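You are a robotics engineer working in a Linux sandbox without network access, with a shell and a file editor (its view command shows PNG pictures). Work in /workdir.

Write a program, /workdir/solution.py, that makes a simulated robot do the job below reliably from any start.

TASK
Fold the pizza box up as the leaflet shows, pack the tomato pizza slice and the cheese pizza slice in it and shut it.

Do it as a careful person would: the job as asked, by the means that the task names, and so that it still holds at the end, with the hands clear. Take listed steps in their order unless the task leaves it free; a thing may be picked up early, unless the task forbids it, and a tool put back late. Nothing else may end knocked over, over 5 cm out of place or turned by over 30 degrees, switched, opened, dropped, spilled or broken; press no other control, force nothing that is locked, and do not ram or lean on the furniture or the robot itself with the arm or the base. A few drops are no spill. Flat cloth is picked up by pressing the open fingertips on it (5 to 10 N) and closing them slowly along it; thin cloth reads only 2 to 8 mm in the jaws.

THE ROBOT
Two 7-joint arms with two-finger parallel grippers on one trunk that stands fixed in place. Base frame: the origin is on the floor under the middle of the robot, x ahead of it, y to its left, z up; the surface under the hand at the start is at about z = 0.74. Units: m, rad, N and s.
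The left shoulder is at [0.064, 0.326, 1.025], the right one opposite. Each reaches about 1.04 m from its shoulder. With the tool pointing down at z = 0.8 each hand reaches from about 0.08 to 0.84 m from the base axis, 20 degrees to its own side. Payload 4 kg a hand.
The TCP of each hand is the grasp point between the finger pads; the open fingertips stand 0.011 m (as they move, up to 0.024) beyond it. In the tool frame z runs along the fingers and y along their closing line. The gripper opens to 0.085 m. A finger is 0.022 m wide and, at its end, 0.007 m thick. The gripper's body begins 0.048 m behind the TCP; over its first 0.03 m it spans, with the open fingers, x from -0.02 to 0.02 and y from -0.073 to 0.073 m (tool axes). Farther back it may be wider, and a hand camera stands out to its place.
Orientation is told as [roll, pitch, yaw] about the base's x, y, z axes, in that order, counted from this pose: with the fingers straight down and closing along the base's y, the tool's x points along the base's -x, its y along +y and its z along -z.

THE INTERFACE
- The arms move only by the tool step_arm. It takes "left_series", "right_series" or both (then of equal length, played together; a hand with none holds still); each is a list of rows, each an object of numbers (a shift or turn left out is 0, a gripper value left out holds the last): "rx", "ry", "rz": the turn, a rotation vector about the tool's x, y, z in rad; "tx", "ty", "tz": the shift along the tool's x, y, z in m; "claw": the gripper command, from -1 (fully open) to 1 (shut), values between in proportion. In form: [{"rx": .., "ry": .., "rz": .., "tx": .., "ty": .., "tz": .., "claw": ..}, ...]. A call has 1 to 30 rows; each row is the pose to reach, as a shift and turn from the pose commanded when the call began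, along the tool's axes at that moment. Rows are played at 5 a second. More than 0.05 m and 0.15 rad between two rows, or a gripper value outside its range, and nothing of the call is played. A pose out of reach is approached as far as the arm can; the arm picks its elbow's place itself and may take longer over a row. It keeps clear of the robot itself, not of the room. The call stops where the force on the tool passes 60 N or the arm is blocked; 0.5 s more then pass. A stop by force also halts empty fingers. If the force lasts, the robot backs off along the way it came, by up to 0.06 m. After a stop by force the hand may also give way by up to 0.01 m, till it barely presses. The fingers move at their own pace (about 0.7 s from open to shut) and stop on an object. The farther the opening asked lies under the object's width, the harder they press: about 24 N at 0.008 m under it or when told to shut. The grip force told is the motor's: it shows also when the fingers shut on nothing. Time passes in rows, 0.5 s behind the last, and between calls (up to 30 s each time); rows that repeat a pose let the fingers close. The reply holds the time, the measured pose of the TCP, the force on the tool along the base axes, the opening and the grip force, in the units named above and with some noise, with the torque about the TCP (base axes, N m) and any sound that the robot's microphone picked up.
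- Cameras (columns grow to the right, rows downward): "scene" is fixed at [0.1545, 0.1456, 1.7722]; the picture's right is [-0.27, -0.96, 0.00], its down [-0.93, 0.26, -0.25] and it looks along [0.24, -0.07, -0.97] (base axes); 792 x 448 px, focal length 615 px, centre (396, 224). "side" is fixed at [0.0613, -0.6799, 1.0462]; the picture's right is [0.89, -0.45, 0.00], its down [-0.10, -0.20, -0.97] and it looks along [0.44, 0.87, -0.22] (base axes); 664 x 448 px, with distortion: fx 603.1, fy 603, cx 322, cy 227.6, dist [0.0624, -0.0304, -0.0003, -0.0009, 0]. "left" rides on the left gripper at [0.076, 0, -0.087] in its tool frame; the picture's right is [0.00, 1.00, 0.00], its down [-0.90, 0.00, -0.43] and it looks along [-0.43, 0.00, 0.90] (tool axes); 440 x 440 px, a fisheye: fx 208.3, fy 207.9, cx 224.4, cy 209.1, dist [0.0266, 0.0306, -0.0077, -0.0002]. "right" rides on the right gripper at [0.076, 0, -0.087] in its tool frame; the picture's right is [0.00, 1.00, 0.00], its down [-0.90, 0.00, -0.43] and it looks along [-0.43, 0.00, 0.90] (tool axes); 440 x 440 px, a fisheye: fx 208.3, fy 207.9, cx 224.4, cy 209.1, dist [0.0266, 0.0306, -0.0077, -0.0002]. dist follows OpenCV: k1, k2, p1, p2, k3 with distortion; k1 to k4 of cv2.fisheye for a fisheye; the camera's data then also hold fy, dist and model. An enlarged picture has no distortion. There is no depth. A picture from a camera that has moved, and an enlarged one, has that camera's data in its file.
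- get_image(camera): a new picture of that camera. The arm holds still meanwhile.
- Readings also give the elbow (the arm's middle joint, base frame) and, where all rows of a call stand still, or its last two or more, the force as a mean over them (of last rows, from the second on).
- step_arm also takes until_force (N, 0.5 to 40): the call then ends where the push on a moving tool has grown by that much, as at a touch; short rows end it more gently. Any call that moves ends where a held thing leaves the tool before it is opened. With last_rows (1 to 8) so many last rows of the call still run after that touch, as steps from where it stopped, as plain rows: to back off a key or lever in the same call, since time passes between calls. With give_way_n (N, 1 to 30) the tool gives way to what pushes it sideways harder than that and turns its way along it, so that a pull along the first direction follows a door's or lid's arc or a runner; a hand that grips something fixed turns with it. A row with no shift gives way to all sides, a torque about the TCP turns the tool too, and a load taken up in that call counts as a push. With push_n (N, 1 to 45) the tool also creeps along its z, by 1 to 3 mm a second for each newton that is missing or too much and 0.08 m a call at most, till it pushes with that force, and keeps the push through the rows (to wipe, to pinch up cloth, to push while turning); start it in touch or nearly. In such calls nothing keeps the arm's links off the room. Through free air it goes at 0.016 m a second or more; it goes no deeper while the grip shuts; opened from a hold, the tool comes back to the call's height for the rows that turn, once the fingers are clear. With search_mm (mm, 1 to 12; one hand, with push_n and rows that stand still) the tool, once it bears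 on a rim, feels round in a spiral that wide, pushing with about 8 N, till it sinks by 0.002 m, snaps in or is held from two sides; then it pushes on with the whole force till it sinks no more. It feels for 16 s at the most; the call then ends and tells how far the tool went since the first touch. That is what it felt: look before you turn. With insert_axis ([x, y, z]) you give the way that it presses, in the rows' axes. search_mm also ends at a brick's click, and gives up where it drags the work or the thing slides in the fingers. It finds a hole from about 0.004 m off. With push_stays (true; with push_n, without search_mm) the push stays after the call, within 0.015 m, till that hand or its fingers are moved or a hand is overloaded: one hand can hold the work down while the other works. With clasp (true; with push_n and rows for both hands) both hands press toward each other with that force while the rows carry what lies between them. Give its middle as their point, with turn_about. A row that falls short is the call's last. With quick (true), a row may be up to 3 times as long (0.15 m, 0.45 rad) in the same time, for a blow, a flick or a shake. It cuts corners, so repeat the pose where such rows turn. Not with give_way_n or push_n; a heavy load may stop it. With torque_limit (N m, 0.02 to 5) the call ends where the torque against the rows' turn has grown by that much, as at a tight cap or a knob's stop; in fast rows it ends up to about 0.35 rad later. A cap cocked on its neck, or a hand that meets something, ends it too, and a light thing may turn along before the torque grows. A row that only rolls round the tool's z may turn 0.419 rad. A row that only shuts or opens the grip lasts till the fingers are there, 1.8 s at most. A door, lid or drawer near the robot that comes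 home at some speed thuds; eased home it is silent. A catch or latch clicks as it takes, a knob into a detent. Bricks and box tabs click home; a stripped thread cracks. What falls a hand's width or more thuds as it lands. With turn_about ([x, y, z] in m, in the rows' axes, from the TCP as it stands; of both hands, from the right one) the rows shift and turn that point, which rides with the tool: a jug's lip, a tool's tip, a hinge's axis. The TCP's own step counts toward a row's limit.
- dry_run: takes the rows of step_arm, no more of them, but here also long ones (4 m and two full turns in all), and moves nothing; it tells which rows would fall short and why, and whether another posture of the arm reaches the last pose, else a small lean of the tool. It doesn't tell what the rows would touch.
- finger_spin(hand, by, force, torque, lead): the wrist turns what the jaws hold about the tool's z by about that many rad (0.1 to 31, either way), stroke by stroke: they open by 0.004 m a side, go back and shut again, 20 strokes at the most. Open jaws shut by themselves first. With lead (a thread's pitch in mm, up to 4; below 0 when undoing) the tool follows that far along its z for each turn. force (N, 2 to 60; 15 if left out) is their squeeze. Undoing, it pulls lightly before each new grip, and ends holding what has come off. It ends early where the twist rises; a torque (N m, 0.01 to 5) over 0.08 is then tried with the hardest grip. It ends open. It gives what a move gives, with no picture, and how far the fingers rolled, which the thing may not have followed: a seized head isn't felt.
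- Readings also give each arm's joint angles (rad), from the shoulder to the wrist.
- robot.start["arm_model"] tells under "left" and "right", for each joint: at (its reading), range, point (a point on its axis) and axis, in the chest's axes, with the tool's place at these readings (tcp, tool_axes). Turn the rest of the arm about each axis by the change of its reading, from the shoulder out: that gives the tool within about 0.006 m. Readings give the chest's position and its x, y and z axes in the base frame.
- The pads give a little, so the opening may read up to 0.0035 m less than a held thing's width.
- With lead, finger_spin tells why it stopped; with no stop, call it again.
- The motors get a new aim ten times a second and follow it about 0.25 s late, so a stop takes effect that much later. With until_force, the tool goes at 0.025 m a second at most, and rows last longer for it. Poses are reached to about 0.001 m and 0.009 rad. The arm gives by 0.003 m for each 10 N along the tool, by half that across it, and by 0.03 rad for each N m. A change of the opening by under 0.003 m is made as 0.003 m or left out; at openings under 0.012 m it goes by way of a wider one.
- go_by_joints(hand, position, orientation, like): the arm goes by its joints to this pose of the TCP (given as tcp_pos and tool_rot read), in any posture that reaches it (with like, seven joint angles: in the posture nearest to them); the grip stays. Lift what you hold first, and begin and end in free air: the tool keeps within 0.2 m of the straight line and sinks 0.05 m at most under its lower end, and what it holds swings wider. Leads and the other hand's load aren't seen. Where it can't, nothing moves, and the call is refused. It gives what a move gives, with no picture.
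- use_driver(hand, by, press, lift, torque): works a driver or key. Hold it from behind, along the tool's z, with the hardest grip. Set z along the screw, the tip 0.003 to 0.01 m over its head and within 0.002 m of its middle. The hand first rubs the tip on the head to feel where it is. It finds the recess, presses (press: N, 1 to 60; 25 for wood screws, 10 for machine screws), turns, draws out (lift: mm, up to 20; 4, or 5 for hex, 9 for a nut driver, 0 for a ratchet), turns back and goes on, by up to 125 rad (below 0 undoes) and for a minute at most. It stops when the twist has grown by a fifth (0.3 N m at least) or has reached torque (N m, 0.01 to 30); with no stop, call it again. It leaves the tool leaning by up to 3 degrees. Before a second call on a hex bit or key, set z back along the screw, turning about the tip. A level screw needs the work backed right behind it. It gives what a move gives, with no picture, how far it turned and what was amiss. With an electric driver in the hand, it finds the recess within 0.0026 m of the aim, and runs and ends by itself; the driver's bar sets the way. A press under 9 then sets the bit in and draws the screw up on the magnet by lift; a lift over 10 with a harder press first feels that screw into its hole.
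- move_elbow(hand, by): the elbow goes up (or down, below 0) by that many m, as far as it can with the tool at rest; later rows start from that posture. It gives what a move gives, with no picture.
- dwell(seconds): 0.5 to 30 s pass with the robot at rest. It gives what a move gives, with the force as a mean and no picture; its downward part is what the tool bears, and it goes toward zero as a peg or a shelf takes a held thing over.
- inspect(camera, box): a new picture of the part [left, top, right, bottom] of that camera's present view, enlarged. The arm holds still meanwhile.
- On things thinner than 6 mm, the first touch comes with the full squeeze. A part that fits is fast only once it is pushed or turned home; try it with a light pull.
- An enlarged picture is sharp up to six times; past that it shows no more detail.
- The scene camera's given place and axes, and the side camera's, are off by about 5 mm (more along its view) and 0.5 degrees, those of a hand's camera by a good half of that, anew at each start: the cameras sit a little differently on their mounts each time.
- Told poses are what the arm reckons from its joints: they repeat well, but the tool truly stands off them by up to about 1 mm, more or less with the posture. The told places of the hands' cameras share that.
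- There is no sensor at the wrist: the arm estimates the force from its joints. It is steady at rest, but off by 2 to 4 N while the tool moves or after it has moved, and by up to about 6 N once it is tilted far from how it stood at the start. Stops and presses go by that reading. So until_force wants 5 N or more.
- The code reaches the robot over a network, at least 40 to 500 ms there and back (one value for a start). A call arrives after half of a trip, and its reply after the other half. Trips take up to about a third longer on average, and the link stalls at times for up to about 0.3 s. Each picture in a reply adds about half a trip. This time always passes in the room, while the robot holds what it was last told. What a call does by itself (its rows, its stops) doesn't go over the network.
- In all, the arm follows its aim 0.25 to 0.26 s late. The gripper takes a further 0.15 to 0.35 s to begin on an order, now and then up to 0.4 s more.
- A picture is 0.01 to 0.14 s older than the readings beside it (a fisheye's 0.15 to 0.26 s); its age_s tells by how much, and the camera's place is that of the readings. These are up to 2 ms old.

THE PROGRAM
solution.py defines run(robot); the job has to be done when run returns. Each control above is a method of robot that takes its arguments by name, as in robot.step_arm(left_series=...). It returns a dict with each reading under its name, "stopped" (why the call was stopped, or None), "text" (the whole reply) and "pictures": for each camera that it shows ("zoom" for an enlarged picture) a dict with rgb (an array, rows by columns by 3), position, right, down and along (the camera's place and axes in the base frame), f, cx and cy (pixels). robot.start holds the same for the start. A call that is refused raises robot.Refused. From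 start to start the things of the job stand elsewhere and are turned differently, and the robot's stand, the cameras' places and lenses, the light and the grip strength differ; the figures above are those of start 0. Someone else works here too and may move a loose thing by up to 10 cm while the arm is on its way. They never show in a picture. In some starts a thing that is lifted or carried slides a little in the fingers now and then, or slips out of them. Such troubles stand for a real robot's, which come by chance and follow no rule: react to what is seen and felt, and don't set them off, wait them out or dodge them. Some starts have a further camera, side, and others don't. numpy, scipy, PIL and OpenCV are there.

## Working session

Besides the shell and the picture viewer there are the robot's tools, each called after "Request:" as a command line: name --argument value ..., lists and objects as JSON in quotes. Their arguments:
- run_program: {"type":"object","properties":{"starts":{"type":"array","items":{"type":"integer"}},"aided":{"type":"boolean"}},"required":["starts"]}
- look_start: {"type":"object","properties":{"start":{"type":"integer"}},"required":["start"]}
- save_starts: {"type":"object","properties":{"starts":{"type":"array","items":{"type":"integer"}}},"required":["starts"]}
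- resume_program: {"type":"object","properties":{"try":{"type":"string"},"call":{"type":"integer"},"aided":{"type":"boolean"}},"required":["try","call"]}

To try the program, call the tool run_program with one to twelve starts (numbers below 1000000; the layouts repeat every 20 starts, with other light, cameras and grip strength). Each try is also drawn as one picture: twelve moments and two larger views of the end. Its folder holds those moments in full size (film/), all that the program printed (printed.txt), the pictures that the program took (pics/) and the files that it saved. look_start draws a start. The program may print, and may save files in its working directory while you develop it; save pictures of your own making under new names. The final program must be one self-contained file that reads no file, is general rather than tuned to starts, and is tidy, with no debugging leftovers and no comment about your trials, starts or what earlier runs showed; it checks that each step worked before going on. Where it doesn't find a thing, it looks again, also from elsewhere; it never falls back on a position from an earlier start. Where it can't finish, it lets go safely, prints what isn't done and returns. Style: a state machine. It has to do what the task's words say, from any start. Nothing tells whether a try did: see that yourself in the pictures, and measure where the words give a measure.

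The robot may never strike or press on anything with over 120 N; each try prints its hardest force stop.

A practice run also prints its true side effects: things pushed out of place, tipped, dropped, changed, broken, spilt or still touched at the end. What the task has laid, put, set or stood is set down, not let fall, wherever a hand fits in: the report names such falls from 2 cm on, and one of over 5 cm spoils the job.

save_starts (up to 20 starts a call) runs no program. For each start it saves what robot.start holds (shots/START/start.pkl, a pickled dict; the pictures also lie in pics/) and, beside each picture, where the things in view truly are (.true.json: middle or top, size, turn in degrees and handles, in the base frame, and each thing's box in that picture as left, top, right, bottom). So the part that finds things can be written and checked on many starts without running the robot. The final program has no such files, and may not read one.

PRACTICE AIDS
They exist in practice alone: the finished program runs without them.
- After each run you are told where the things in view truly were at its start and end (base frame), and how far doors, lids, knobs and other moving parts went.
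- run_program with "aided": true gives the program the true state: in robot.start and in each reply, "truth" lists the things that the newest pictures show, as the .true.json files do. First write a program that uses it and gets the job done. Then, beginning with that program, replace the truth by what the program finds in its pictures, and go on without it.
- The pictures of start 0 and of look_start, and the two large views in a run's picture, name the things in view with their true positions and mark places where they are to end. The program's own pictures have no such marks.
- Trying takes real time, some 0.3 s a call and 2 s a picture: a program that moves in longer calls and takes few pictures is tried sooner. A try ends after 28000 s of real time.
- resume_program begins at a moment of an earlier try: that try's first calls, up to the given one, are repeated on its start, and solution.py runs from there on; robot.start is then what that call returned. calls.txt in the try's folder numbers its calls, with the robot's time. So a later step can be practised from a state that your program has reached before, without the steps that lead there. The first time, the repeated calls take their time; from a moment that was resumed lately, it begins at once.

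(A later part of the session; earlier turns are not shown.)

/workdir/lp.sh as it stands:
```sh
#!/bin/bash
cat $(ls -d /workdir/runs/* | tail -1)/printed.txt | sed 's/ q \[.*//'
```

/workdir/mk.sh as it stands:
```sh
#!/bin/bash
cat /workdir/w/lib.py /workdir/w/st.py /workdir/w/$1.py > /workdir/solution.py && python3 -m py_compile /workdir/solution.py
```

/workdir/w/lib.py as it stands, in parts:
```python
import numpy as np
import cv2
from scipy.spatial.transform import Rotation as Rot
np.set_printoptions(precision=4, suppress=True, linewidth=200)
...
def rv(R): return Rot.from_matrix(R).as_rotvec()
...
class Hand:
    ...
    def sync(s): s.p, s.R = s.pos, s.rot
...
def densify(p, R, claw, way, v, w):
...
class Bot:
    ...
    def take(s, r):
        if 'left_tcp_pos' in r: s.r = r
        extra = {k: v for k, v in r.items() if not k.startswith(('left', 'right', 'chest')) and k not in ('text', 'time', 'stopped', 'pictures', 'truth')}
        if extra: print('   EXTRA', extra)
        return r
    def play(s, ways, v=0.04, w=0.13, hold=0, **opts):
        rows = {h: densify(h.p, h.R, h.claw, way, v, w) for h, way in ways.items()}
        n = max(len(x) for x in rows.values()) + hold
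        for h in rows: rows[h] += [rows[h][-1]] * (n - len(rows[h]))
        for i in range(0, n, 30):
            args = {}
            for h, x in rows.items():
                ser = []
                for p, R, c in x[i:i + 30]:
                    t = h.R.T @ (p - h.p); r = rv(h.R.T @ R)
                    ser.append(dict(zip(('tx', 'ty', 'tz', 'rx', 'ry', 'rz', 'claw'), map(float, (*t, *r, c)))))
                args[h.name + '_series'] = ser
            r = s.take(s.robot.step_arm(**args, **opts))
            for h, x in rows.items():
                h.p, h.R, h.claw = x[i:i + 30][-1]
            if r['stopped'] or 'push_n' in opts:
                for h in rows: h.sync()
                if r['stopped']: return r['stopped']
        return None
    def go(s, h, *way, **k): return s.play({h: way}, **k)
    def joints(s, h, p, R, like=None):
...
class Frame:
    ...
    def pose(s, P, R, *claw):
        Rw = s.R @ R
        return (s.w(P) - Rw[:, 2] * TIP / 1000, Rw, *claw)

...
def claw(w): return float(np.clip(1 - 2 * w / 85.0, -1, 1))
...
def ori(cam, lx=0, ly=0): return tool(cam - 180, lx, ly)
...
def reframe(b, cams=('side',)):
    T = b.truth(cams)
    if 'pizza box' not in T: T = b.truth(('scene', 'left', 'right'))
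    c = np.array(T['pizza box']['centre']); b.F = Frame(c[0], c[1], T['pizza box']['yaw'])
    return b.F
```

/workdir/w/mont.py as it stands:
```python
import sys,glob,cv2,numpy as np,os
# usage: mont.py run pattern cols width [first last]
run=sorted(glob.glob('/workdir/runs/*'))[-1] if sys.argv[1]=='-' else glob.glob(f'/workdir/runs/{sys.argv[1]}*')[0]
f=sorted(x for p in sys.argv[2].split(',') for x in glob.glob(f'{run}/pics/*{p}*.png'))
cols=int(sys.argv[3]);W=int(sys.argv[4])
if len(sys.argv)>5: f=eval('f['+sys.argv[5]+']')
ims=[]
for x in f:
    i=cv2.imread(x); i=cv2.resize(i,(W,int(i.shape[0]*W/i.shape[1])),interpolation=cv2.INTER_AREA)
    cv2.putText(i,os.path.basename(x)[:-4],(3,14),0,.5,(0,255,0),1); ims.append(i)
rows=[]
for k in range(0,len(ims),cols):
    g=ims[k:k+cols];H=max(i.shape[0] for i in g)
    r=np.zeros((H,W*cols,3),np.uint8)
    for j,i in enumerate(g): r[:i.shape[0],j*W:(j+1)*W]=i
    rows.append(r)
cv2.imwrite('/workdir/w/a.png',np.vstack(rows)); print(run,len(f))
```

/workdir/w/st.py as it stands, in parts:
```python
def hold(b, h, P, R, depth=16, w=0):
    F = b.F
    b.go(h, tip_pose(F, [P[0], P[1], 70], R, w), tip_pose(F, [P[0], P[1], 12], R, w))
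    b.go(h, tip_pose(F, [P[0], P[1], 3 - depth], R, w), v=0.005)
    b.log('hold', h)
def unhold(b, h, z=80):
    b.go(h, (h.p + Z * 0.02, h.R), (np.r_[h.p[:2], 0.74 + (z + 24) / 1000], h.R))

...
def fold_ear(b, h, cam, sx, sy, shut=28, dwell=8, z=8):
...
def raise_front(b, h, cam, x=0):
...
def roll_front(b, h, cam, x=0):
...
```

Request:
run_program --starts '[1]' --aided true

```text
start 1: the program ran to its end; ended at 238 s after 108 calls; force stops 0; side effects: none; picture: runs/021_start1/film.png
truly, at the start (base frame, m): pizza box middle [0.409, 0.178, 0.741], turned 0.0 degrees; tomato pizza slice middle [0.425, -0.104, 0.757], turned 1.0 degrees; pizza box inside top [0.409, 0.18, 0.743], turned 0.0 degrees; cheese pizza slice middle [0.513, -0.103, 0.757], turned 1.0 degrees; clear pane middle [0.473, -0.25, 0.794], turned 0.0 degrees; pizza box right side middle [0.515, 0.177, 0.741], turned to 0.0 degrees (shut 90.0, open 0.0); pizza box right back ear middle [0.516, 0.288, 0.741], turned to 0.0 degrees (shut 90.0, open 0.0); pizza box back wall middle [0.41, 0.289, 0.741], turned to -0.0 degrees (shut 90.0, open 0.0); pizza box right front ear middle [0.514, 0.065, 0.741], turned to -0.0 degrees (shut 90.0, open 0.0); pizza board middle [0.469, -0.103, 0.744], turned -89.0 degrees; pizza box front wall middle [0.408, 0.068, 0.741], turned to -0.0 degrees (shut 90.0, open 0.0); yellow sign middle [0.473, -0.31, 0.765], turned 0.0 degrees; pane holder middle [0.473, -0.28, 0.752], turned 0.0 degrees; leaflet middle [0.783, 0.156, 0.873], turned -104.0 degrees; pizza box wall top middle [0.408, 0.04, 0.741], turned to 0.0 degrees (shut 90.0, open 0.0); pizza box right lid wing middle [0.507, 0.397, 0.741], turned to 0.0 degrees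 (shut 90.0, open 0.0)
truly, at the end (base frame, m): pizza box middle [0.435, 0.133, 0.741], turned -4.0 degrees; tomato pizza slice middle [0.427, -0.134, 0.757], turned -2.0 degrees; pizza box inside top [0.435, 0.135, 0.743], turned -4.0 degrees; cheese pizza slice middle [0.515, -0.136, 0.757], turned -1.0 degrees; pizza box right back ear middle [0.497, 0.215, 0.767], turned to 83.2 degrees (shut 90.0, open 0.0); pizza box left back ear middle [0.377, 0.24, 0.767], turned to 43.9 degrees (shut 90.0, open 0.0); pizza box back wall middle [0.443, 0.244, 0.742], turned to 0.2 degrees (shut 90.0, open 0.0); pizza box wall top middle [0.425, -0.005, 0.742], turned to 0.2 degrees (shut 90.0, open 0.0); pizza box inner wall middle [0.423, -0.032, 0.742], turned to 0.1 degrees (shut 90.0, open 0.0); pizza box right front ear middle [0.482, 0.044, 0.767], turned to 86.3 degrees (shut 90.0, open 0.0); pizza box left front ear middle [0.374, 0.052, 0.769], turned to 86.5 degrees (shut 90.0, open 0.0); pizza box left side middle [0.351, 0.139, 0.766], turned to 83.8 degrees (shut 90.0, open 0.0); pizza box right side middle [0.517, 0.127, 0.766], turned to 87.6 degrees (shut 90.0, open 0.0); pizza box front wall middle [0.427, 0.023, 0.742], turned to 0.2 degrees (shut 90.0, open 0.0); pizza box lid middle [0.451, 0.349, 0.742], turned to -0.2 degrees (shut 90.0, open 0.0); pizza board middle [0.471, -0.136, 0.744], turned -92.0 degrees
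truly, parts that move: pizza box right side turns from 90 (shut) to 0 (open) degrees: 0 at the start, 0 to 151.6 on the way, 87.6 at the end; pizza box right back ear turns from 90 (shut) to 0 (open) degrees: 0 at the start, -47.8 to 146.6 on the way, 83.2 at the end; pizza box back wall turns from 90 (shut) to 0 (open) degrees: -0 at the start, -0.1 to 0.5 on the way, 0.2 at the end; pizza box right front ear turns from 90 (shut) to 0 (open) degrees: -0 at the start, -47.8 to 146.2 on the way, 86.3 at the end; pizza box front wall turns from 90 (shut) to 0 (open) degrees: -0 at the start, -0 to 0.2 on the way, 0.2 at the end; pizza box wall top turns from 90 (shut) to 0 (open) degrees: 0 at the start, 0 to 0.2 on the way, 0.2 at the end; pizza box right lid wing turns from 90 (shut) to 0 (open) degrees: 0 at the start, 0 to 0 on the way, 0 at the end; pizza box inner wall turns from 90 (shut) to 0 (open) degrees: 0 at the start, 0 to 0.1 on the way, 0.1 at the end
1.2 -0.9  1.1 -2.3 -1.2  0.3]
   TRUTH ([0.411, 0.18, 0.741], 0.0, 0) lbe=-19 lfe=87 ls=89 rbe=-23 rfe=146 rs=93
   TRUTH ([0.41, 0.179, 0.741], -1.0, 0) lbe=-19 lfe=87 ls=89 rbe=-23 rfe=87 rs=90
   EXTRA {'stopped in row 3 (left hand)': 'the held thing left the tool; the commanded pose is now the measured one'}
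   TRUTH ([0.41, 0.179, 0.741], -1.0, 0) lbe=-19 lfe=87 ls=89 rbe=-23 rfe=87 rs=90
[172s] hold 
   r tip [  0.1 -58.4  -2.5] err [ 0.1 -0.4  9.8] 0.002 F [-1.9 -3.9 18.2] op 61.2 q [ 0.5  1.1 -0.8  1.4 -2.3 -1.1  0.1]
[178s] swept 
   l tip [16.7 92.3  7.7] err [-0.2  0.1  0.4] 0.004 F [-0.6  2.4  0.1] op 45.2 q [-0.4  0.9 -0.9  2.  -2.2 -0.8  0.6]
   TRUTH ([0.41, 0.179, 0.741], 0.0, 0) lbe=-19 lfe=87 ls=89 rbe=100 rfe=87 rs=92
[184s] in 
   l tip [62.2 58.  13.8] err [-0.3 -0.2  0.3] 0.003 F [-1.5  2.2 -0.2] op 40.4 q [-0.3  0.9 -0.9  1.9 -2.2 -0.8  0.5]
   TRUTH ([0.41, 0.18, 0.741], 0.0, 0) lbe=-19 lfe=87 ls=89 rbe=135 rfe=87 rs=91
   EXTRA {'stopped in row 8 (left hand)': 'the held thing left the tool; the commanded pose is now the measured one'}
[187s] pinched stopped in row 8 (left hand): the held thing left the tool; the commanded pose is now the measured one
   l tip [67.8 58.6 14.9] err [0. 0. 0.] 0.000 F [-2.4 -0.   1.8] op 28.0 q [-0.3  0.9 -0.9  1.9 -2.2 -0.9  0.5]
   TRUTH ([0.41, 0.18, 0.741], 0.0, 0) lbe=-19 lfe=87 ls=89 rbe=146 rfe=87 rs=90
   TRUTH ([0.409, 0.179, 0.741], 1.0, 0) lbe=-19 lfe=87 ls=89 rbe=84 rfe=87 rs=88
[207s] swept 
   l tip [-16.8  92.5   6.9] err [ 0.1  0.2 -0.4] 0.005 F [-1.1  2.8  0.7] op 45.2 q [-0.4  0.7 -0.8  2.3 -2.  -0.6  0.2]
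   TRUTH ([0.435, 0.158, 0.741], -6.0, 0) lbe=39 lfe=87 ls=88 rbe=83 rfe=86 rs=88
[214s] in 
   l tip [-63.4  59.2  13.9] err [-0.9  0.9  0.4] 0.006 F [-1.4  3.7  1. ] op 40.0 q [-0.3  0.7 -0.8  2.3 -2.1 -0.6  0.2]
   TRUTH ([0.436, 0.135, 0.741], -6.0, 0) lbe=88 lfe=86 ls=84 rbe=83 rfe=86 rs=88
[216s] pinched 
   l tip [-68.7  58.9  14.3] err [-0.2  0.7 -0.5] 0.003 F [-2.1  2.4 -0.1] op 27.6 q [-0.3  0.7 -0.8  2.3 -2.1 -0.6  0.2]
   TRUTH ([0.435, 0.133, 0.741], -4.0, 0) lbe=63 lfe=86 ls=82 rbe=83 rfe=86 rs=88
   TRUTH ([0.435, 0.133, 0.741], -4.0, 0) lbe=44 lfe=86 ls=84 rbe=83 rfe=86 rs=88
   TRUTH ([0.435, 0.133, 0.741], -4.0, 0) lbe=44 lfe=86 ls=84 rbe=83 rfe=86 rs=88
[237s] hold 
   l tip [ 0.2 67.8  2.4] err [ 0.1 -0.3 16.6] 0.006 F [-8.5  6.5 40. ] op 0.0 q [-0.6  1.2 -1.3  2.  -1.9 -0.9  1.9]
   TRUTH ([0.435, 0.133, 0.741], -4.0, 0) lbe=44 lfe=86 ls=84 rbe=83 rfe=86 rs=88
```

```bash
cd /workdir && ./lp.sh | grep TRUTH | head -16 
```

```text
   TRUTH ([0.407, 0.181, 0.741], 0.0, 0) rbe=-48 rfe=-48 rs=152
   TRUTH ([0.407, 0.181, 0.741], 0.0, 0) rbe=-23 rfe=-23 rs=90
   TRUTH ([0.407, 0.181, 0.741], 0.0, 0) rbe=-23 rfe=-23 rs=90
   TRUTH ([0.412, 0.18, 0.741], 0.0, 0) lbe=-41 lfe=-41 ls=150 rbe=-23 rfe=-23 rs=90
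   TRUTH ([0.412, 0.18, 0.741], 0.0, 0) lbe=-19 lfe=-19 ls=89 rbe=-23 rfe=-23 rs=90
   TRUTH ([0.41, 0.18, 0.741], 0.0, 0) lbe=-19 lfe=-19 ls=89 rbe=-23 rfe=-23 rs=90
   TRUTH ([0.41, 0.18, 0.741], 0.0, 0) lbe=-19 lfe=99 ls=90 rbe=-23 rfe=-23 rs=90
   TRUTH ([0.411, 0.18, 0.741], 0.0, 0) lbe=-19 lfe=135 ls=90 rbe=-23 rfe=-23 rs=90
   TRUTH ([0.411, 0.18, 0.741], 0.0, 0) lbe=-19 lfe=146 ls=91 rbe=-23 rfe=-23 rs=90
   TRUTH ([0.411, 0.18, 0.741], 0.0, 0) lbe=-19 lfe=87 ls=89 rbe=-23 rfe=-23 rs=90
   TRUTH ([0.411, 0.18, 0.741], 0.0, 0) lbe=-19 lfe=87 ls=89 rbe=-23 rfe=99 rs=91
   TRUTH ([0.411, 0.18, 0.741], 0.0, 0) lbe=-19 lfe=87 ls=89 rbe=-23 rfe=135 rs=92
   TRUTH ([0.411, 0.18, 0.741], 0.0, 0) lbe=-19 lfe=87 ls=89 rbe=-23 rfe=146 rs=93
   TRUTH ([0.41, 0.179, 0.741], -1.0, 0) lbe=-19 lfe=87 ls=89 rbe=-23 rfe=87 rs=90
   TRUTH ([0.41, 0.179, 0.741], -1.0, 0) lbe=-19 lfe=87 ls=89 rbe=-23 rfe=87 rs=90
   TRUTH ([0.41, 0.179, 0.741], 0.0, 0) lbe=-19 lfe=87 ls=89 rbe=100 rfe=87 rs=92
```

```bash
cd /workdir && grep -n "" runs/021_start1/calls.txt | sed -n 66,92p | tr '\n' ';'; cat > w/t2.py <<'E'
def run(robot):
    print(robot.start['text'])
    print(robot.start['stopped'])
E
./mk.sh t2
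```

```text
66:66 162.9 s step_arm;67:67 165.6 s step_arm;68:68 165.7 s get_image;69:69 166.8 s step_arm;70:70 167.0 s get_image;71:71 168.2 s step_arm;72:72 169.4 s step_arm;73:73 171.5 s step_arm;74:74 172.5 s step_arm;75:75 173.9 s step_arm;76:76 177.5 s step_arm;77:77 177.6 s get_image;78:78 180.5 s step_arm;79:79 183.0 s step_arm;80:80 184.4 s step_arm;81:81 184.5 s get_image;82:82 187.3 s step_arm;83:83 195.9 s dwell;84:84 196.1 s get_image;85:85 197.3 s step_arm;86:86 199.9 s step_arm;87:87 200.1 s get_image;88:88 201.9 s step_arm;89:89 203.4 s step_arm;90:90 207.1 s step_arm;91:91 207.2 s get_image;92:92 210.1 s step_arm;
```

Request:
resume_program --try "021_start1" --call 82

```text
start 1: the program ran to its end; ended at 187 s after 0 calls; force stops 0; side effects: carry is still touched; carry right side is still touched; carry right back ear is still touched; picture: runs/022_start1/film.png
truly, at the start (base frame, m): pizza box middle [0.409, 0.178, 0.741], turned 0.0 degrees; tomato pizza slice middle [0.425, -0.104, 0.757], turned 1.0 degrees; pizza box inside top [0.409, 0.18, 0.743], turned 0.0 degrees; cheese pizza slice middle [0.513, -0.103, 0.757], turned 1.0 degrees; clear pane middle [0.473, -0.25, 0.794], turned 0.0 degrees; pizza box right side middle [0.515, 0.177, 0.741], turned to 0.0 degrees (shut 90.0, open 0.0); pizza box right back ear middle [0.516, 0.288, 0.741], turned to 0.0 degrees (shut 90.0, open 0.0); pizza box back wall middle [0.41, 0.289, 0.741], turned to -0.0 degrees (shut 90.0, open 0.0); pizza box right front ear middle [0.514, 0.065, 0.741], turned to -0.0 degrees (shut 90.0, open 0.0); pizza board middle [0.469, -0.103, 0.744], turned -89.0 degrees; pizza box front wall middle [0.408, 0.068, 0.741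], turned to -0.0 degrees (shut 90.0, open 0.0); yellow sign middle [0.473, -0.31, 0.765], turned 0.0 degrees; pane holder middle [0.473, -0.28, 0.752], turned 0.0 degrees; leaflet middle [0.783, 0.156, 0.873], turned -104.0 degrees; pizza box wall top middle [0.408, 0.04, 0.741], turned to 0.0 degrees (shut 90.0, open 0.0); pizza box right lid wing middle [0.507, 0.397, 0.741], turned to 0.0 degrees (shut 90.0, open 0.0)
truly, at the end (base frame, m): pizza box middle [0.41, 0.18, 0.741], turned 0.0 degrees; tomato pizza slice middle [0.425, -0.104, 0.757], turned 1.0 degrees; pizza box inside top [0.41, 0.182, 0.743], turned 0.0 degrees; cheese pizza slice middle [0.513, -0.103, 0.757], turned 1.0 degrees; pizza box right back ear middle [0.476, 0.241, 0.766], turned to 146.6 degrees (shut 90.0, open 0.0); pizza box front wall middle [0.41, 0.069, 0.742], turned to 0.2 degrees (shut 90.0, open 0.0); pizza box left front ear middle [0.357, 0.095, 0.766], turned to 86.9 degrees (shut 90.0, open 0.0); pizza box right side middle [0.491, 0.18, 0.766], turned to 89.5 degrees (shut 90.0, open 0.0); pizza box right front ear middle [0.462, 0.095, 0.766], turned to 86.6 degrees (shut 90.0, open 0.0); pizza box wall top middle [0.41, 0.042, 0.742], turned to -0.0 degrees (shut 90.0, open 0.0); pizza box back wall middle [0.41, 0.291, 0.741], turned to 0.0 degrees (shut 90.0, open 0.0); pizza box left side middle [0.328, 0.18, 0.766], turned to 88.7 degrees (shut 90.0, open 0.0); pizza box inner wall middle [0.41, 0.015, 0.742], turned to -0.0 degrees (shut 90.0, open 0.0); pizza box left back ear middle [0.319, 0.289, 0.765], turned to -18.9 degrees (shut 90.0, open 0.0); pizza box right lid wing middle [0.505, 0.399, 0.742], turned to 0.0 degrees (shut 90.0, open 0.0); pizza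 box lid middle [0.41, 0.396, 0.741], turned to -0.0 degrees (shut 90.0, open 0.0)
truly, parts that move: pizza box right side turns from 90 (shut) to 0 (open) degrees: 0 at the start, 0 to 151.6 on the way, 89.5 at the end; pizza box right back ear turns from 90 (shut) to 0 (open) degrees: 0 at the start, -47.8 to 146.6 on the way, 146.6 at the end; pizza box back wall turns from 90 (shut) to 0 (open) degrees: -0 at the start, -0 to 0.5 on the way, 0 at the end; pizza box right front ear turns from 90 (shut) to 0 (open) degrees: -0 at the start, -47.8 to 146.2 on the way, 86.6 at the end; pizza box front wall turns from 90 (shut) to 0 (open) degrees: -0 at the start, -0 to 0.2 on the way, 0.2 at the end; pizza box wall top turns from 90 (shut) to 0 (open) degrees: 0 at the start, 0 to 0 on the way, -0 at the end; pizza box right lid wing turns from 90 (shut) to 0 (open) degrees: 0 at the start, 0 to 0 on the way, 0 at the end; pizza box inner wall turns from 90 (shut) to 0 (open) degrees: 0 at the start, 0 to 0 on the way, -0 at the end
time: 187.3
left_tcp_pos: [0.479, 0.2363, 0.7787]
left_tool_rot: [0.0, 0.004, -1.585]
left_wrist_force: [-2.4, 0.0, 1.8]
left_mean force: [0.38, 1.09, 0.27]
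left_ft_torque: [-0.03, -0.33, 0.16]
left_opening: 0.028
left_gripper_force: 0.1
left_joint angles: [-0.347, 0.902, -0.908, 1.888, -2.185, -0.862, 0.515]
left_elbow: [0.3652, 0.4489, 1.2889]
right_tcp_pos: [0.4087, 0.1216, 0.7621]
right_tool_rot: [0.0, -0.002, 1.562]
right_wrist_force: [-0.2, 1.4, 2.4]
right_mean force: [-1.25, -1.89, 17.68]
right_ft_torque: [-0.5, -0.15, 0.03]
right_opening: 0.0596
right_gripper_force: 0.1
right_joint angles: [0.503, 1.105, -0.852, 1.354, -2.271, -1.07, 0.068]
right_elbow: [0.3909, -0.1562, 1.2181]
left joints allow a turn about the tool's z of: [2.793, -4.189]
chest position: [-0.0, 0.0003, 1.025]
chest axes: [[1.0, 0.0, 0.0], [0.0, 1.0, 0.0], [0.0, 0.0, 1.0]]
stopped in row 8 (left hand): the held thing left the tool; the commanded pose is now the measured one
stopped in row 8 (left hand): the held thing left the tool; the commanded pose is now the measured one
```

```bash
cd /workdir
python3 - <<'E'
s=open('/workdir/w/lib.py').read()
a=s.index("    def play(s"); e=s.index("    def go(s, h")
s=s[:a]+'''    def send(s, rows, **opts):
        args = {}
        for h, x in rows.items():
            ser = []
            for p, R, c in x:
                t = h.R.T @ (p - h.p); r = rv(h.R.T @ R)
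                ser.append(dict(zip(('tx', 'ty', 'tz', 'rx', 'ry', 'rz', 'claw'), map(float, (*t, *r, c)))))
            args[h.name + '_series'] = ser
        stopped = s.take(s.robot.step_arm(**args, **opts))['stopped']
        if stopped:
            for h in (s.L, s.Rr): h.sync()
        else:
            for h, x in rows.items(): h.p, h.R, h.claw = x[-1]
        return stopped
    def play(s, ways, v=0.04, w=0.13, hold=0, **opts):
        rows = {h: densify(h.p, h.R, h.claw, way, v, w) for h, way in ways.items()}
        idle = {h: (h.p, h.R, h.claw) for h in (s.L, s.Rr) if h not in ways}
        n = max(len(x) for x in rows.values()) + hold
        for h in rows: rows[h] += [rows[h][-1]] * (n - len(rows[h]))
        i = 0
        while i < n:
            stopped = s.send({h: x[i:i + 30] for h, x in rows.items()}, **opts)
            if not stopped:
                i += 30; continue
            print('   STOP', stopped)
            for h, aim in idle.items():
                if np.linalg.norm(aim[0] - h.p) > 0.002: s.send({h: densify(h.p, h.R, h.claw, [aim], 0.006, w)})
            if 'left the tool' not in stopped: return stopped
            i = min(n - 1, i + int(re.search(r'row (\\d+)', stopped).group(1)) - 1)
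            lead = {h: densify(h.p, h.R, h.claw, [x[i]], v, w)[:-1] for h, x in rows.items()}
            k = max(len(x) for x in lead.values())
            rows = {h: lead[h] + [x[i]] * (k - len(lead[h])) + x[i:] for h, x in rows.items()}
            n, i = n - i + k, 0
        return None
'''+s[e:]
s=s.replace("import cv2\n","import cv2, re\n",1).replace("('left', 'right', 'chest')","('left', 'right', 'chest', 'stopped')")
open('/workdir/w/lib.py','w').write(s)
E
cat > w/e7.py <<'E'
def run(robot):
    b = Bot(robot); L, R = b.L, b.Rr
    F = reframe(b)
    b.go(L, (L.p + Z * 0.08, L.R))
    b.play({L: [F.pose([100, 110, 80], ori(90), claw(57))], R: [F.pose([0, -58, 80], ori(-90), claw(60))]})
    hold(b, R, [0, -58], ori(-90), 10, 60)
    fold_ear(b, L, 90, 1, 1)
    fold_ear(b, L, 90, -1, 1)
    unhold(b, R); F = reframe(b)
    b.play({R: [F.pose([0, -150, 100], ori(180), claw(50))], L: [F.pose([0, 68, 80], ori(0, 0, 12), 1)]})
    F = reframe(b)
    hold(b, L, [0, 68], ori(0, 0, 12), 17)
    raise_front(b, R, 180)
    roll_front(b, R, 180)
    unhold(b, L); F = reframe(b)
E
./mk.sh e7
```

```text
(no output)
```

Request:
resume_program --try "021_start1" --call 68 --aided true

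```text
start 1: the program ran to its end; ended at 334 s after 115 calls; force stops 0; side effects: none; picture: runs/023_start1/film.png
truly, at the start (base frame, m): pizza box middle [0.409, 0.178, 0.741], turned 0.0 degrees; tomato pizza slice middle [0.425, -0.104, 0.757], turned 1.0 degrees; pizza box inside top [0.409, 0.18, 0.743], turned 0.0 degrees; cheese pizza slice middle [0.513, -0.103, 0.757], turned 1.0 degrees; clear pane middle [0.473, -0.25, 0.794], turned 0.0 degrees; pizza box right side middle [0.515, 0.177, 0.741], turned to 0.0 degrees (shut 90.0, open 0.0); pizza box right back ear middle [0.516, 0.288, 0.741], turned to 0.0 degrees (shut 90.0, open 0.0); pizza box back wall middle [0.41, 0.289, 0.741], turned to -0.0 degrees (shut 90.0, open 0.0); pizza box right front ear middle [0.514, 0.065, 0.741], turned to -0.0 degrees (shut 90.0, open 0.0); pizza board middle [0.469, -0.103, 0.744], turned -89.0 degrees; pizza box front wall middle [0.408, 0.068, 0.741], turned to -0.0 degrees (shut 90.0, open 0.0); yellow sign middle [0.473, -0.31, 0.765], turned 0.0 degrees; pane holder middle [0.473, -0.28, 0.752], turned 0.0 degrees; leaflet middle [0.783, 0.156, 0.873], turned -104.0 degrees; pizza box wall top middle [0.408, 0.04, 0.741], turned to 0.0 degrees (shut 90.0, open 0.0); pizza box right lid wing middle [0.507, 0.397, 0.741], turned to 0.0 degrees (shut 90.0, open 0.0)
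truly, at the end (base frame, m): pizza box middle [0.396, 0.172, 0.741], turned 7.0 degrees; tomato pizza slice middle [0.426, -0.098, 0.757], turned 1.0 degrees; pizza box inside top [0.395, 0.174, 0.743], turned 7.0 degrees; cheese pizza slice middle [0.515, -0.092, 0.757], turned 2.0 degrees; pizza box right back ear middle [0.445, 0.256, 0.769], turned to 102.7 degrees (shut 90.0, open 0.0); pizza box right front ear middle [0.462, 0.094, 0.77], turned to 86.3 degrees (shut 90.0, open 0.0); pizza box left front ear middle [0.353, 0.081, 0.766], turned to 86.5 degrees (shut 90.0, open 0.0); pizza box back wall middle [0.382, 0.282, 0.742], turned to 0.3 degrees (shut 90.0, open 0.0); pizza box front wall middle [0.409, 0.062, 0.742], turned to 0.0 degrees (shut 90.0, open 0.0); pizza box wall top middle [0.412, 0.035, 0.742], turned to -0.0 degrees (shut 90.0, open 0.0); pizza box left back ear middle [0.292, 0.269, 0.765], turned to -18.8 degrees (shut 90.0, open 0.0); pizza box left side middle [0.314, 0.162, 0.766], turned to 88.5 degrees (shut 90.0, open 0.0); pizza box inner wall middle [0.415, 0.008, 0.742], turned to 0.1 degrees (shut 90.0, open 0.0); pizza box right side middle [0.48, 0.182, 0.765], turned to 81.1 degrees (shut 90.0, open 0.0); pizza box lid middle [0.37, 0.387, 0.742], turned to -0.4 degrees (shut 90.0, open 0.0); pizza box left lid wing middle [0.275, 0.379, 0.742], turned to 0.0 degrees (shut 90.0, open 0.0)
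truly, parts that move: pizza box right side turns from 90 (shut) to 0 (open) degrees: 0 at the start, 0 to 151.6 on the way, 81.1 at the end; pizza box right back ear turns from 90 (shut) to 0 (open) degrees: 0 at the start, -47.8 to 171.8 on the way, 102.7 at the end; pizza box back wall turns from 90 (shut) to 0 (open) degrees: -0 at the start, -0 to 0.5 on the way, 0.3 at the end; pizza box right front ear turns from 90 (shut) to 0 (open) degrees: -0 at the start, -47.8 to 146.2 on the way, 86.3 at the end; pizza box front wall turns from 90 (shut) to 0 (open) degrees: -0 at the start, -0.1 to 0.3 on the way, 0 at the end; pizza box wall top turns from 90 (shut) to 0 (open) degrees: 0 at the start, -0.1 to 0 on the way, -0 at the end; pizza box right lid wing turns from 90 (shut) to 0 (open) degrees: 0 at the start, 0 to 0 on the way, 0 at the end; pizza box inner wall turns from 90 (shut) to 0 (open) degrees: 0 at the start, 0 to 0.1 on the way, 0.1 at the end
0.6  0.9 -0.7  1.4 -2.6 -0.9 -1.2]
   TRUTH ([0.396, 0.172, 0.741], 7.0, 0) lbe=-19 lfe=86 ls=89 rbe=103 rfe=86 rs=81
   TRUTH ([0.396, 0.172, 0.741], 7.0, 0) lbe=-19 lfe=86 ls=89 rbe=103 rfe=86 rs=81
[311s] roll 20 70 
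   r tip [  -1.1 -131.4   67.3] err [-1.1  0.1  0.4] 0.003 F [1.4 1.1 0.3] op 50.4 q [ 0.4  0.8 -0.7  1.6 -2.6 -1.  -1.2]
   TRUTH ([0.396, 0.172, 0.741], 7.0, 0) lbe=-19 lfe=86 ls=89 rbe=103 rfe=86 rs=81
[314s] roll -5 67 
   r tip [  -0.5 -106.6   63.9] err [-0.5 -0.1  0. ] 0.003 F [1.9 0.5 0.1] op 50.4 q [ 0.5  0.9 -0.7  1.5 -2.6 -1.  -1.2]
   TRUTH ([0.396, 0.172, 0.741], 7.0, 0) lbe=-19 lfe=86 ls=88 rbe=103 rfe=86 rs=81
[316s] roll -22 60 
   r tip [ -0.5 -89.3  57.1] err [-0.6  0.2  0.2] 0.003 F [1.9 0.6 1.1] op 50.4 q [ 0.5  0.9 -0.7  1.5 -2.5 -1.  -1.2]
   TRUTH ([0.396, 0.172, 0.741], 7.0, 0) lbe=-19 lfe=86 ls=88 rbe=103 rfe=86 rs=81
[318s] roll -28 50 
   r tip [ -0.2 -80.4  47.8] err [-0.3  0.6  0.1] 0.003 F [ 1.7 -0.6  1.7] op 45.2 q [ 0.5  0.9 -0.6  1.4 -2.5 -1.  -1.2]
   TRUTH ([0.396, 0.172, 0.741], 7.0, 0) lbe=-19 lfe=86 ls=88 l=-1 rbe=103 rfe=86 rs=81
[320s] roll -27 40 
   r tip [ -0.7 -79.7  38.7] err [-0.7 -0.2  0.2] 0.003 F [ 1.7 -0.   1. ] op 40.4 q [ 0.5  0.9 -0.6  1.4 -2.5 -1.  -1.2]
   TRUTH ([0.396, 0.172, 0.741], 7.0, 0) lbe=-19 lfe=86 ls=88 l=-1 rbe=103 rfe=86 rs=81
[321s] roll -27 40 
   r tip [ -0.5 -73.8  39.7] err [-0.6 -0.3 -0.1] 0.004 F [ 1.9 -0.3  0.7] op 28.4 q [ 0.6  0.9 -0.6  1.4 -2.5 -1.  -1.2]
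   TRUTH ([0.396, 0.172, 0.741], 7.0, 0) lbe=-19 lfe=86 ls=88 l=-1 rbe=103 rfe=86 rs=81
[323s] roll -22 30 
   r tip [ -0.7 -75.7  30.3] err [-0.8  0.2  0.2] 0.005 F [1.1 0.2 0.7] op 23.2 q [ 0.6  0.9 -0.6  1.4 -2.5 -1.  -1.2]
   TRUTH ([0.396, 0.172, 0.741], 7.0, 0) lbe=-19 lfe=86 ls=88 l=-1 rbe=103 rfe=86 rs=81
[325s] roll -15 23 
   r tip [ -0.2 -79.4  23.6] err [-0.3  0.   0.3] 0.005 F [2.  0.5 0.4] op 16.4 q [ 0.6  0.9 -0.6  1.5 -2.5 -1.  -1.2]
   TRUTH ([0.396, 0.172, 0.741], 7.0, 0) lbe=-19 lfe=86 ls=88 l=-1 rbe=103 rfe=86 rs=81
[326s] roll -9 20 
   r tip [ -0.8 -82.3  21. ] err [-0.9  0.7  0.7] 0.006 F [1.2 0.3 0.2] op 11.2 q [ 0.5  0.9 -0.6  1.5 -2.5 -0.9 -1.2]
   TRUTH ([0.396, 0.172, 0.741], 7.0, 0) lbe=-19 lfe=86 ls=88 l=-1 rbe=103 rfe=86 rs=81
   TRUTH ([0.396, 0.171, 0.741], 7.0, 0) lbe=-19 lfe=86 ls=88 l=-1 rbe=103 rfe=86 rs=81
   TRUTH ([0.396, 0.171, 0.741], 7.0, 0) lbe=-19 lfe=86 ls=88 l=-1 rbe=103 rfe=86 rs=81
   TRUTH ([0.396, 0.172, 0.741], 7.0, 0) lbe=-19 lfe=86 ls=88 rbe=103 rfe=86 rs=81
```

```bash
cd /workdir && ./lp.sh | grep STOP; ./lp.sh | sed 's/lbe=[0-9]* //; s/rbe=[0-9]* //' | sed -n '/crease 24/,/roll -5/p'; python3 w/mont.py - zoom 2 700
```

```text
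   STOP stopped in row 3 (left hand): the held thing left the tool; the commanded pose is now the measured one
   STOP stopped in row 3 (right hand): the held thing left the tool; the commanded pose is now the measured one
[283s] crease 24 
   r tip [ -1.  -77.3  59.6] err [-1.   0.2  0.8] 0.002 F [2.5 0.5 0.5] op 65.2
   TRUTH ([0.396, 0.172, 0.741], 7.0, 0) lbe=-19 lfe=86 ls=89 rfe=86 rs=81
[285s] crease 10 
   r tip [ -0.7 -63.6  61.7] err [-0.7 -0.1 -0.1] 0.000 F [ 1.7  0.4 -2. ] op 65.2
   TRUTH ([0.396, 0.172, 0.741], 7.0, 0) lbe=-19 lfe=86 ls=89 rfe=86 rs=81
[287s] crease -7 
   r tip [ -0.  -46.5  62.9] err [-0.1 -0.1  0.1] 0.002 F [ 1.1 -0.2  0.9] op 65.2
   TRUTH ([0.396, 0.172, 0.741], 7.0, 0) lbe=-19 lfe=86 ls=89 rfe=86 rs=81
[288s] crease -15 
   r tip [ -0.6 -38.   61.7] err [-0.6  0.5 -0.1] 0.002 F [1.2 0.4 0.1] op 65.2
   TRUTH ([0.396, 0.172, 0.741], 7.0, 0) lbe=-19 lfe=86 ls=89 rfe=86 rs=81
[290s] crease -22 
   r tip [ -0.4 -31.3  58.6] err [-0.4  0.2 -0.2] 0.000 F [0.4 0.8 0. ] op 65.2
   TRUTH ([0.396, 0.172, 0.741], 7.0, 0) lbe=-19 lfe=86 ls=89 rfe=86 rs=81
[291s] crease -27 
   r tip [ -0.6 -26.   52.2] err [-0.7  0.5  0.4] 0.002 F [ 1.1  1.  -0.2] op 65.2
   TRUTH ([0.396, 0.172, 0.741], 7.0, 0) lbe=-19 lfe=86 ls=89 rfe=86 rs=81
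[293s] crease -28 
   r tip [ -0.3 -24.9  47.1] err [-0.4  0.3  3.2] 0.011 F [ 1.3 -1.3  4.2] op 65.6
   TRUTH ([0.396, 0.172, 0.741], 7.0, 0) lbe=-19 lfe=86 ls=89 rfe=86 rs=81
   TRUTH ([0.396, 0.172, 0.741], 7.0, 0) lbe=-19 lfe=86 ls=89 rfe=86 rs=81
[311s] roll 20 70 
   r tip [  -1.1 -131.4   67.3] err [-1.1  0.1  0.4] 0.003 F [1.4 1.1 0.3] op 50.4
   TRUTH ([0.396, 0.172, 0.741], 7.0, 0) lbe=-19 lfe=86 ls=89 rfe=86 rs=81
[314s] roll -5 67 
/workdir/runs/023_start1 4
```

```bash
cd /workdir && ./lp.sh | head -36
```

```text
   TRUTH ([0.41, 0.179, 0.741], -1.0, 0) lbe=-19 lfe=87 ls=89 rbe=-23 rfe=87 rs=90
[172s] hold 
   r tip [  0.8 -56.7  -2.6] err [0.9 1.2 9.7] 0.008 F [-1.5 -4.5 18.4] op 61.2
[179s] swept 
   l tip [ 20.  103.5   1.9] err [ 2.9 11.  -5.3] 0.033 F [ 4.3 17.   8.7] op 47.2
   TRUTH ([0.392, 0.174, 0.741], 8.0, 0) lbe=-19 lfe=87 ls=89 rbe=55 rfe=86 rs=90
   STOP stopped in row 3 (left hand): the held thing left the tool; the commanded pose is now the measured one
[189s] in 
   l tip [62.2 58.4 14.4] err [-0.3  0.3  0.9] 0.003 F [-2.3 -0.8  0.9] op 39.6
   TRUTH ([0.395, 0.172, 0.741], 7.0, 0) lbe=-19 lfe=87 ls=89 rbe=156 rfe=86 rs=84
[191s] pinched 
   l tip [68.7 58.6 14.7] err [ 0.2  0.4 -0.1] 0.003 F [-3.3 -0.4 -0.7] op 28.4
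   TRUTH ([0.395, 0.173, 0.741], 7.0, 0) lbe=-19 lfe=87 ls=89 rbe=172 rfe=86 rs=82
   TRUTH ([0.395, 0.173, 0.741], 7.0, 0) lbe=-19 lfe=87 ls=89 rbe=103 rfe=86 rs=81
[211s] swept 
   l tip [-15.7  92.    7.4] err [ 1.2 -0.2  0.1] 0.003 F [-1.9  0.7  0. ] op 45.6
   TRUTH ([0.395, 0.173, 0.741], 7.0, 0) lbe=-19 lfe=87 ls=89 rbe=103 rfe=86 rs=81
[219s] in 
   l tip [-61.4  58.6  13.7] err [1.1 0.3 0.2] 0.003 F [-1.2  0.9  0. ] op 40.4
   TRUTH ([0.395, 0.173, 0.741], 7.0, 0) lbe=-19 lfe=87 ls=89 rbe=103 rfe=86 rs=81
[221s] pinched 
   l tip [-67.8  58.1  14.6] err [ 0.7 -0.2 -0.2] 0.004 F [-1.2  2.8  0.1] op 28.4
   TRUTH ([0.395, 0.173, 0.741], 7.0, 0) lbe=-19 lfe=87 ls=89 rbe=103 rfe=86 rs=81
   TRUTH ([0.395, 0.173, 0.741], 7.0, 0) lbe=-19 lfe=87 ls=89 rbe=103 rfe=86 rs=81
   STOP stopped in row 3 (right hand): the held thing left the tool; the commanded pose is now the measured one
   TRUTH ([0.395, 0.173, 0.742], 7.0, 0) lbe=-19 lfe=87 ls=89 rbe=103 rfe=86 rs=81
   TRUTH ([0.395, 0.173, 0.742], 7.0, 0) lbe=-19 lfe=87 ls=89 rbe=103 rfe=86 rs=81
[243s] hold 
   l tip [-0.3 67.8  2.3] err [-0.4 -0.1 16.4] 0.008 F [-7.8  6.2 41.8] op 0.0
[250s] arc 
   r tip [  -0.8 -135.5   30.5] err [-0.8 -0.2  0. ] 0.001 F [ 0.1  0.8 -0.7] op 50.4
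   TRUTH ([0.395, 0.173, 0.741], 7.0, 0) lbe=-19 lfe=87 ls=89 rbe=103 rfe=86 rs=81
   TRUTH ([0.395, 0.173, 0.741], 7.0, 0) lbe=-19 lfe=87 ls=89 rbe=103 rfe=86 rs=81
[258s] arc 
   r tip [  -0.5 -134.9   31.2] err [-0.6  0.4  0.7] 0.001 F [1.7 0.6 0. ] op 50.4
   TRUTH ([0.395, 0.173, 0.741], 7.0, 0) lbe=-19 lfe=87 ls=89 rbe=103 rfe=86 rs=81
```

Request:
resume_program --try "021_start1" --call 70 --aided true

```text
start 1: the program ran to its end; ended at 320 s after 103 calls; force stops 0; side effects: none; picture: runs/024_start1/film.png
truly, at the start (base frame, m): pizza box middle [0.409, 0.178, 0.741], turned 0.0 degrees; tomato pizza slice middle [0.425, -0.104, 0.757], turned 1.0 degrees; pizza box inside top [0.409, 0.18, 0.743], turned 0.0 degrees; cheese pizza slice middle [0.513, -0.103, 0.757], turned 1.0 degrees; clear pane middle [0.473, -0.25, 0.794], turned 0.0 degrees; pizza box right side middle [0.515, 0.177, 0.741], turned to 0.0 degrees (shut 90.0, open 0.0); pizza box right back ear middle [0.516, 0.288, 0.741], turned to 0.0 degrees (shut 90.0, open 0.0); pizza box back wall middle [0.41, 0.289, 0.741], turned to -0.0 degrees (shut 90.0, open 0.0); pizza box right front ear middle [0.514, 0.065, 0.741], turned to -0.0 degrees (shut 90.0, open 0.0); pizza board middle [0.469, -0.103, 0.744], turned -89.0 degrees; pizza box front wall middle [0.408, 0.068, 0.741], turned to -0.0 degrees (shut 90.0, open 0.0); yellow sign middle [0.473, -0.31, 0.765], turned 0.0 degrees; pane holder middle [0.473, -0.28, 0.752], turned 0.0 degrees; leaflet middle [0.783, 0.156, 0.873], turned -104.0 degrees; pizza box wall top middle [0.408, 0.04, 0.741], turned to 0.0 degrees (shut 90.0, open 0.0); pizza box right lid wing middle [0.507, 0.397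, 0.741], turned to 0.0 degrees (shut 90.0, open 0.0)
truly, at the end (base frame, m): pizza box middle [0.413, 0.179, 0.741], turned -1.0 degrees; tomato pizza slice middle [0.425, -0.104, 0.757], turned 1.0 degrees; pizza box inside top [0.413, 0.181, 0.743], turned -1.0 degrees; cheese pizza slice middle [0.513, -0.103, 0.757], turned 1.0 degrees; pizza box inner wall middle [0.411, 0.084, 0.8], turned to 33.6 degrees (shut 90.0, open 0.0); pizza box wall top middle [0.411, 0.064, 0.783], turned to 56.2 degrees (shut 90.0, open 0.0); pizza box left back ear middle [0.36, 0.265, 0.766], turned to 87.7 degrees (shut 90.0, open 0.0); pizza box front wall middle [0.411, 0.078, 0.761], turned to 52.2 degrees (shut 90.0, open 0.0); pizza box right back ear middle [0.469, 0.263, 0.765], turned to 87.0 degrees (shut 90.0, open 0.0); pizza box left front ear middle [0.359, 0.096, 0.766], turned to 86.9 degrees (shut 90.0, open 0.0); pizza box right front ear middle [0.463, 0.094, 0.765], turned to 87.5 degrees (shut 90.0, open 0.0); pizza box back wall middle [0.415, 0.29, 0.742], turned to 0.3 degrees (shut 90.0, open 0.0); pizza box left side middle [0.331, 0.181, 0.766], turned to 89.4 degrees (shut 90.0, open 0.0); pizza box right side middle [0.494, 0.178, 0.766], turned to 90.1 degrees (shut 90.0, open 0.0); pizza box lid middle [0.417, 0.396, 0.742], turned to -0.4 degrees (shut 90.0, open 0.0); pizza box left lid wing middle [0.322, 0.401, 0.742], turned to 0.0 degrees (shut 90.0, open 0.0)
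truly, parts that move: pizza box right side turns from 90 (shut) to 0 (open) degrees: 0 at the start, 0 to 91.9 on the way, 90.1 at the end; pizza box right back ear turns from 90 (shut) to 0 (open) degrees: 0 at the start, -22.9 to 146.5 on the way, 87 at the end; pizza box back wall turns from 90 (shut) to 0 (open) degrees: -0 at the start, -0 to 0.5 on the way, 0.3 at the end; pizza box right front ear turns from 90 (shut) to 0 (open) degrees: -0 at the start, -0 to 97 on the way, 87.5 at the end; pizza box front wall turns from 90 (shut) to 0 (open) degrees: -0 at the start, -0.2 to 90.9 on the way, 52.2 at the end; pizza box wall top turns from 90 (shut) to 0 (open) degrees: 0 at the start, -0.3 to 96.8 on the way, 56.2 at the end; pizza box right lid wing turns from 90 (shut) to 0 (open) degrees: 0 at the start, 0 to 0 on the way, 0 at the end; pizza box left side turns from 90 (shut) to 0 (open) degrees: 88.7 at the start, 87 to 91.5 on the way, 89.4 at the end
4] 0.005 F [2.4 0.1 1. ] op 50.4 q [ 0.4  0.8 -0.7  1.5 -2.6 -1.  -1.3]
   TRUTH ([0.413, 0.18, 0.741], -1.0, 0) fw=61 iw=20 lbe=88 lfe=87 ls=87 rbe=87 rfe=87 rs=88 wt=41
[296s] roll -5 67 
   r tip [   0.8 -106.7   63.8] err [ 0.8 -0.3 -0.1] 0.006 F [ 0.8 -0.7  3.2] op 50.4 q [ 0.5  0.9 -0.7  1.5 -2.6 -1.  -1.3]
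   TRUTH ([0.413, 0.18, 0.741], -1.0, 0) fw=77 iw=22 lbe=88 lfe=88 ls=87 rbe=87 rfe=88 rs=88 wt=47
[299s] roll -22 60 
   r tip [  0.7 -89.5  56.6] err [ 0.7 -0.1 -0.3] 0.005 F [ 1.4 -1.1  2.5] op 50.4 q [ 0.5  0.9 -0.6  1.4 -2.6 -1.  -1.3]
   TRUTH ([0.413, 0.18, 0.741], -1.0, 0) fw=90 iw=24 lbe=88 lfe=91 ls=87 rbe=87 rfe=90 rs=88 wt=52
[301s] roll -28 50 
   r tip [  0.6 -80.4  48.5] err [0.5 0.4 0.8] 0.008 F [ 1.1 -0.6  3.5] op 46.0 q [ 0.5  0.9 -0.6  1.4 -2.6 -1.  -1.3]
   TRUTH ([0.414, 0.18, 0.741], -1.0, 0) fw=90 iw=29 lbe=88 lfe=92 ls=87 rbe=87 rfe=90 rs=88 wt=64
[302s] roll -27 40 
   r tip [  0.5 -77.9  40.4] err [0.4 1.5 1.9] 0.006 F [0.9 2.  6.6] op 41.2 q [ 0.6  0.9 -0.6  1.4 -2.5 -1.  -1.3]
   TRUTH ([0.414, 0.18, 0.741], -1.0, 0) fw=90 iw=32 lbe=88 lfe=91 ls=88 rbe=87 rfe=90 rs=89 wt=82
[304s] roll -27 40 
   r tip [  0.8 -74.   40.7] err [ 0.7 -0.6  0.9] 0.005 F [ 0.4 -0.5  7.4] op 28.8 q [ 0.6  0.9 -0.6  1.4 -2.5 -1.  -1.3]
   TRUTH ([0.414, 0.18, 0.741], -1.0, 0) fw=91 iw=31 lbe=88 lfe=92 ls=89 rbe=87 rfe=92 rs=89 wt=86
   STOP stopped in row 5 (right hand): the held thing left the tool; the commanded pose is now the measured one
[309s] roll -22 30 
   r tip [  0.3 -76.6  30.1] err [ 0.2 -0.5 -0. ] 0.003 F [-0.7 -1.1  0. ] op 24.0 q [ 0.6  0.9 -0.6  1.4 -2.5 -1.  -1.3]
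   TRUTH ([0.413, 0.179, 0.741], -1.0, 0) fw=90 iw=46 lbe=88 lfe=90 ls=90 rbe=87 rfe=90 rs=90 wt=95
[310s] roll -15 23 
   r tip [  0.7 -79.3  29. ] err [0.5 0.3 5.7] 0.009 F [-1.1 -3.9 10.6] op 17.6 q [ 0.6  0.9 -0.6  1.4 -2.5 -1.  -1.3]
   TRUTH ([0.413, 0.179, 0.741], -1.0, 0) fw=90 iw=60 lbe=88 lfe=90 ls=90 rbe=87 rfe=90 rs=90 wt=97
[312s] roll -9 20 
   r tip [  0.6 -80.5  29.1] err [0.5 2.2 8.8] 0.013 F [-2.6 -1.7 13.6] op 17.2 q [ 0.5  0.9 -0.6  1.4 -2.5 -1.  -1.3]
   TRUTH ([0.414, 0.179, 0.741], -1.0, 0) fw=89 iw=62 lbe=88 lfe=90 ls=90 rbe=87 rfe=90 rs=90 wt=97
   TRUTH ([0.414, 0.179, 0.741], -1.0, 0) fw=89 iw=62 lbe=88 lfe=90 ls=90 rbe=87 rfe=90 rs=90 wt=96
   TRUTH ([0.414, 0.179, 0.741], -1.0, 0) fw=52 iw=34 lbe=88 lfe=87 ls=89 rbe=87 rfe=88 rs=90 wt=56
   TRUTH ([0.413, 0.179, 0.741], -1.0, 0) fw=52 iw=34 lbe=88 lfe=87 ls=89 rbe=87 rfe=88 rs=90 wt=56
```

```bash
cd /workdir && ./lp.sh | grep STOP; ./lp.sh | sed 's/lbe=[0-9]* //; s/rbe=[0-9]* //' | sed -n '/crease 24/,/roll -5/p'; python3 w/mont.py - zoom 2 700
```

```text
   STOP stopped in row 3 (right hand): the held thing left the tool; the commanded pose is now the measured one
   STOP stopped in row 5 (right hand): the held thing left the tool; the commanded pose is now the measured one
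[265s] crease 24 
   r tip [  0.8 -77.7  59.5] err [ 0.7 -0.2  0.7] 0.003 F [-0.3 -0.8  2.1] op 65.6
   TRUTH ([0.413, 0.18, 0.741], -1.0, 0) fw=65 iw=20 lfe=87 ls=87 rfe=88 rs=89 wt=2
[267s] crease 10 
   r tip [  0.9 -64.1  62.1] err [ 0.9 -0.6  0.3] 0.003 F [2.9 0.5 1.4] op 65.6
   TRUTH ([0.413, 0.18, 0.741], -1.0, 0) fw=77 iw=20 lfe=88 ls=87 rfe=89 rs=89 wt=2
[269s] crease -7 
   r tip [  1.1 -47.9  63.2] err [ 1.  -1.4  0.4] 0.004 F [ 1.5 -1.8  0. ] op 66.0
   TRUTH ([0.413, 0.18, 0.741], -1.0, 0) fw=90 iw=20 lfe=90 ls=87 rfe=90 rs=89 wt=4
[270s] crease -15 
   r tip [  1.1 -41.9  62.4] err [ 1.  -3.3  0.6] 0.008 F [ 0.6 -6.   1.1] op 66.4
   TRUTH ([0.413, 0.18, 0.741], -1.0, 0) fw=91 iw=31 lfe=91 ls=87 rfe=91 rs=89 wt=12
[272s] crease -22 
   r tip [  1.7 -34.8  60.7] err [ 1.6 -3.1  1.9] 0.010 F [ 1.5 -5.   3.5] op 66.4
   TRUTH ([0.413, 0.18, 0.741], -1.0, 0) fw=91 iw=36 lfe=97 ls=87 rfe=97 rs=88 wt=24
[273s] crease -27 
   r tip [  1.8 -28.   55.1] err [ 1.6 -1.4  3.3] 0.008 F [ 1.3 -4.1  5.3] op 66.4
   TRUTH ([0.413, 0.18, 0.741], -1.0, 0) fw=91 iw=36 lfe=97 ls=87 rfe=97 rs=88 wt=45
[275s] crease -28 
   r tip [  1.7 -25.5  48.5] err [1.5 0.  4.7] 0.007 F [-0.6 -2.1  6.8] op 66.0
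   TRUTH ([0.413, 0.18, 0.741], -1.0, 0) fw=91 iw=36 lfe=97 ls=87 rfe=97 rs=88 wt=62
   TRUTH ([0.413, 0.18, 0.741], -1.0, 0) fw=52 iw=19 lfe=87 ls=87 rfe=87 rs=88 wt=38
[293s] roll 20 70 
   r tip [   0.4 -131.4   67.3] err [ 0.3 -0.   0.4] 0.005 F [2.4 0.1 1. ] op 50.4
   TRUTH ([0.413, 0.18, 0.741], -1.0, 0) fw=61 iw=20 lfe=87 ls=87 rfe=87 rs=88 wt=41
[296s] roll -5 67 
/workdir/runs/024_start1 4
```

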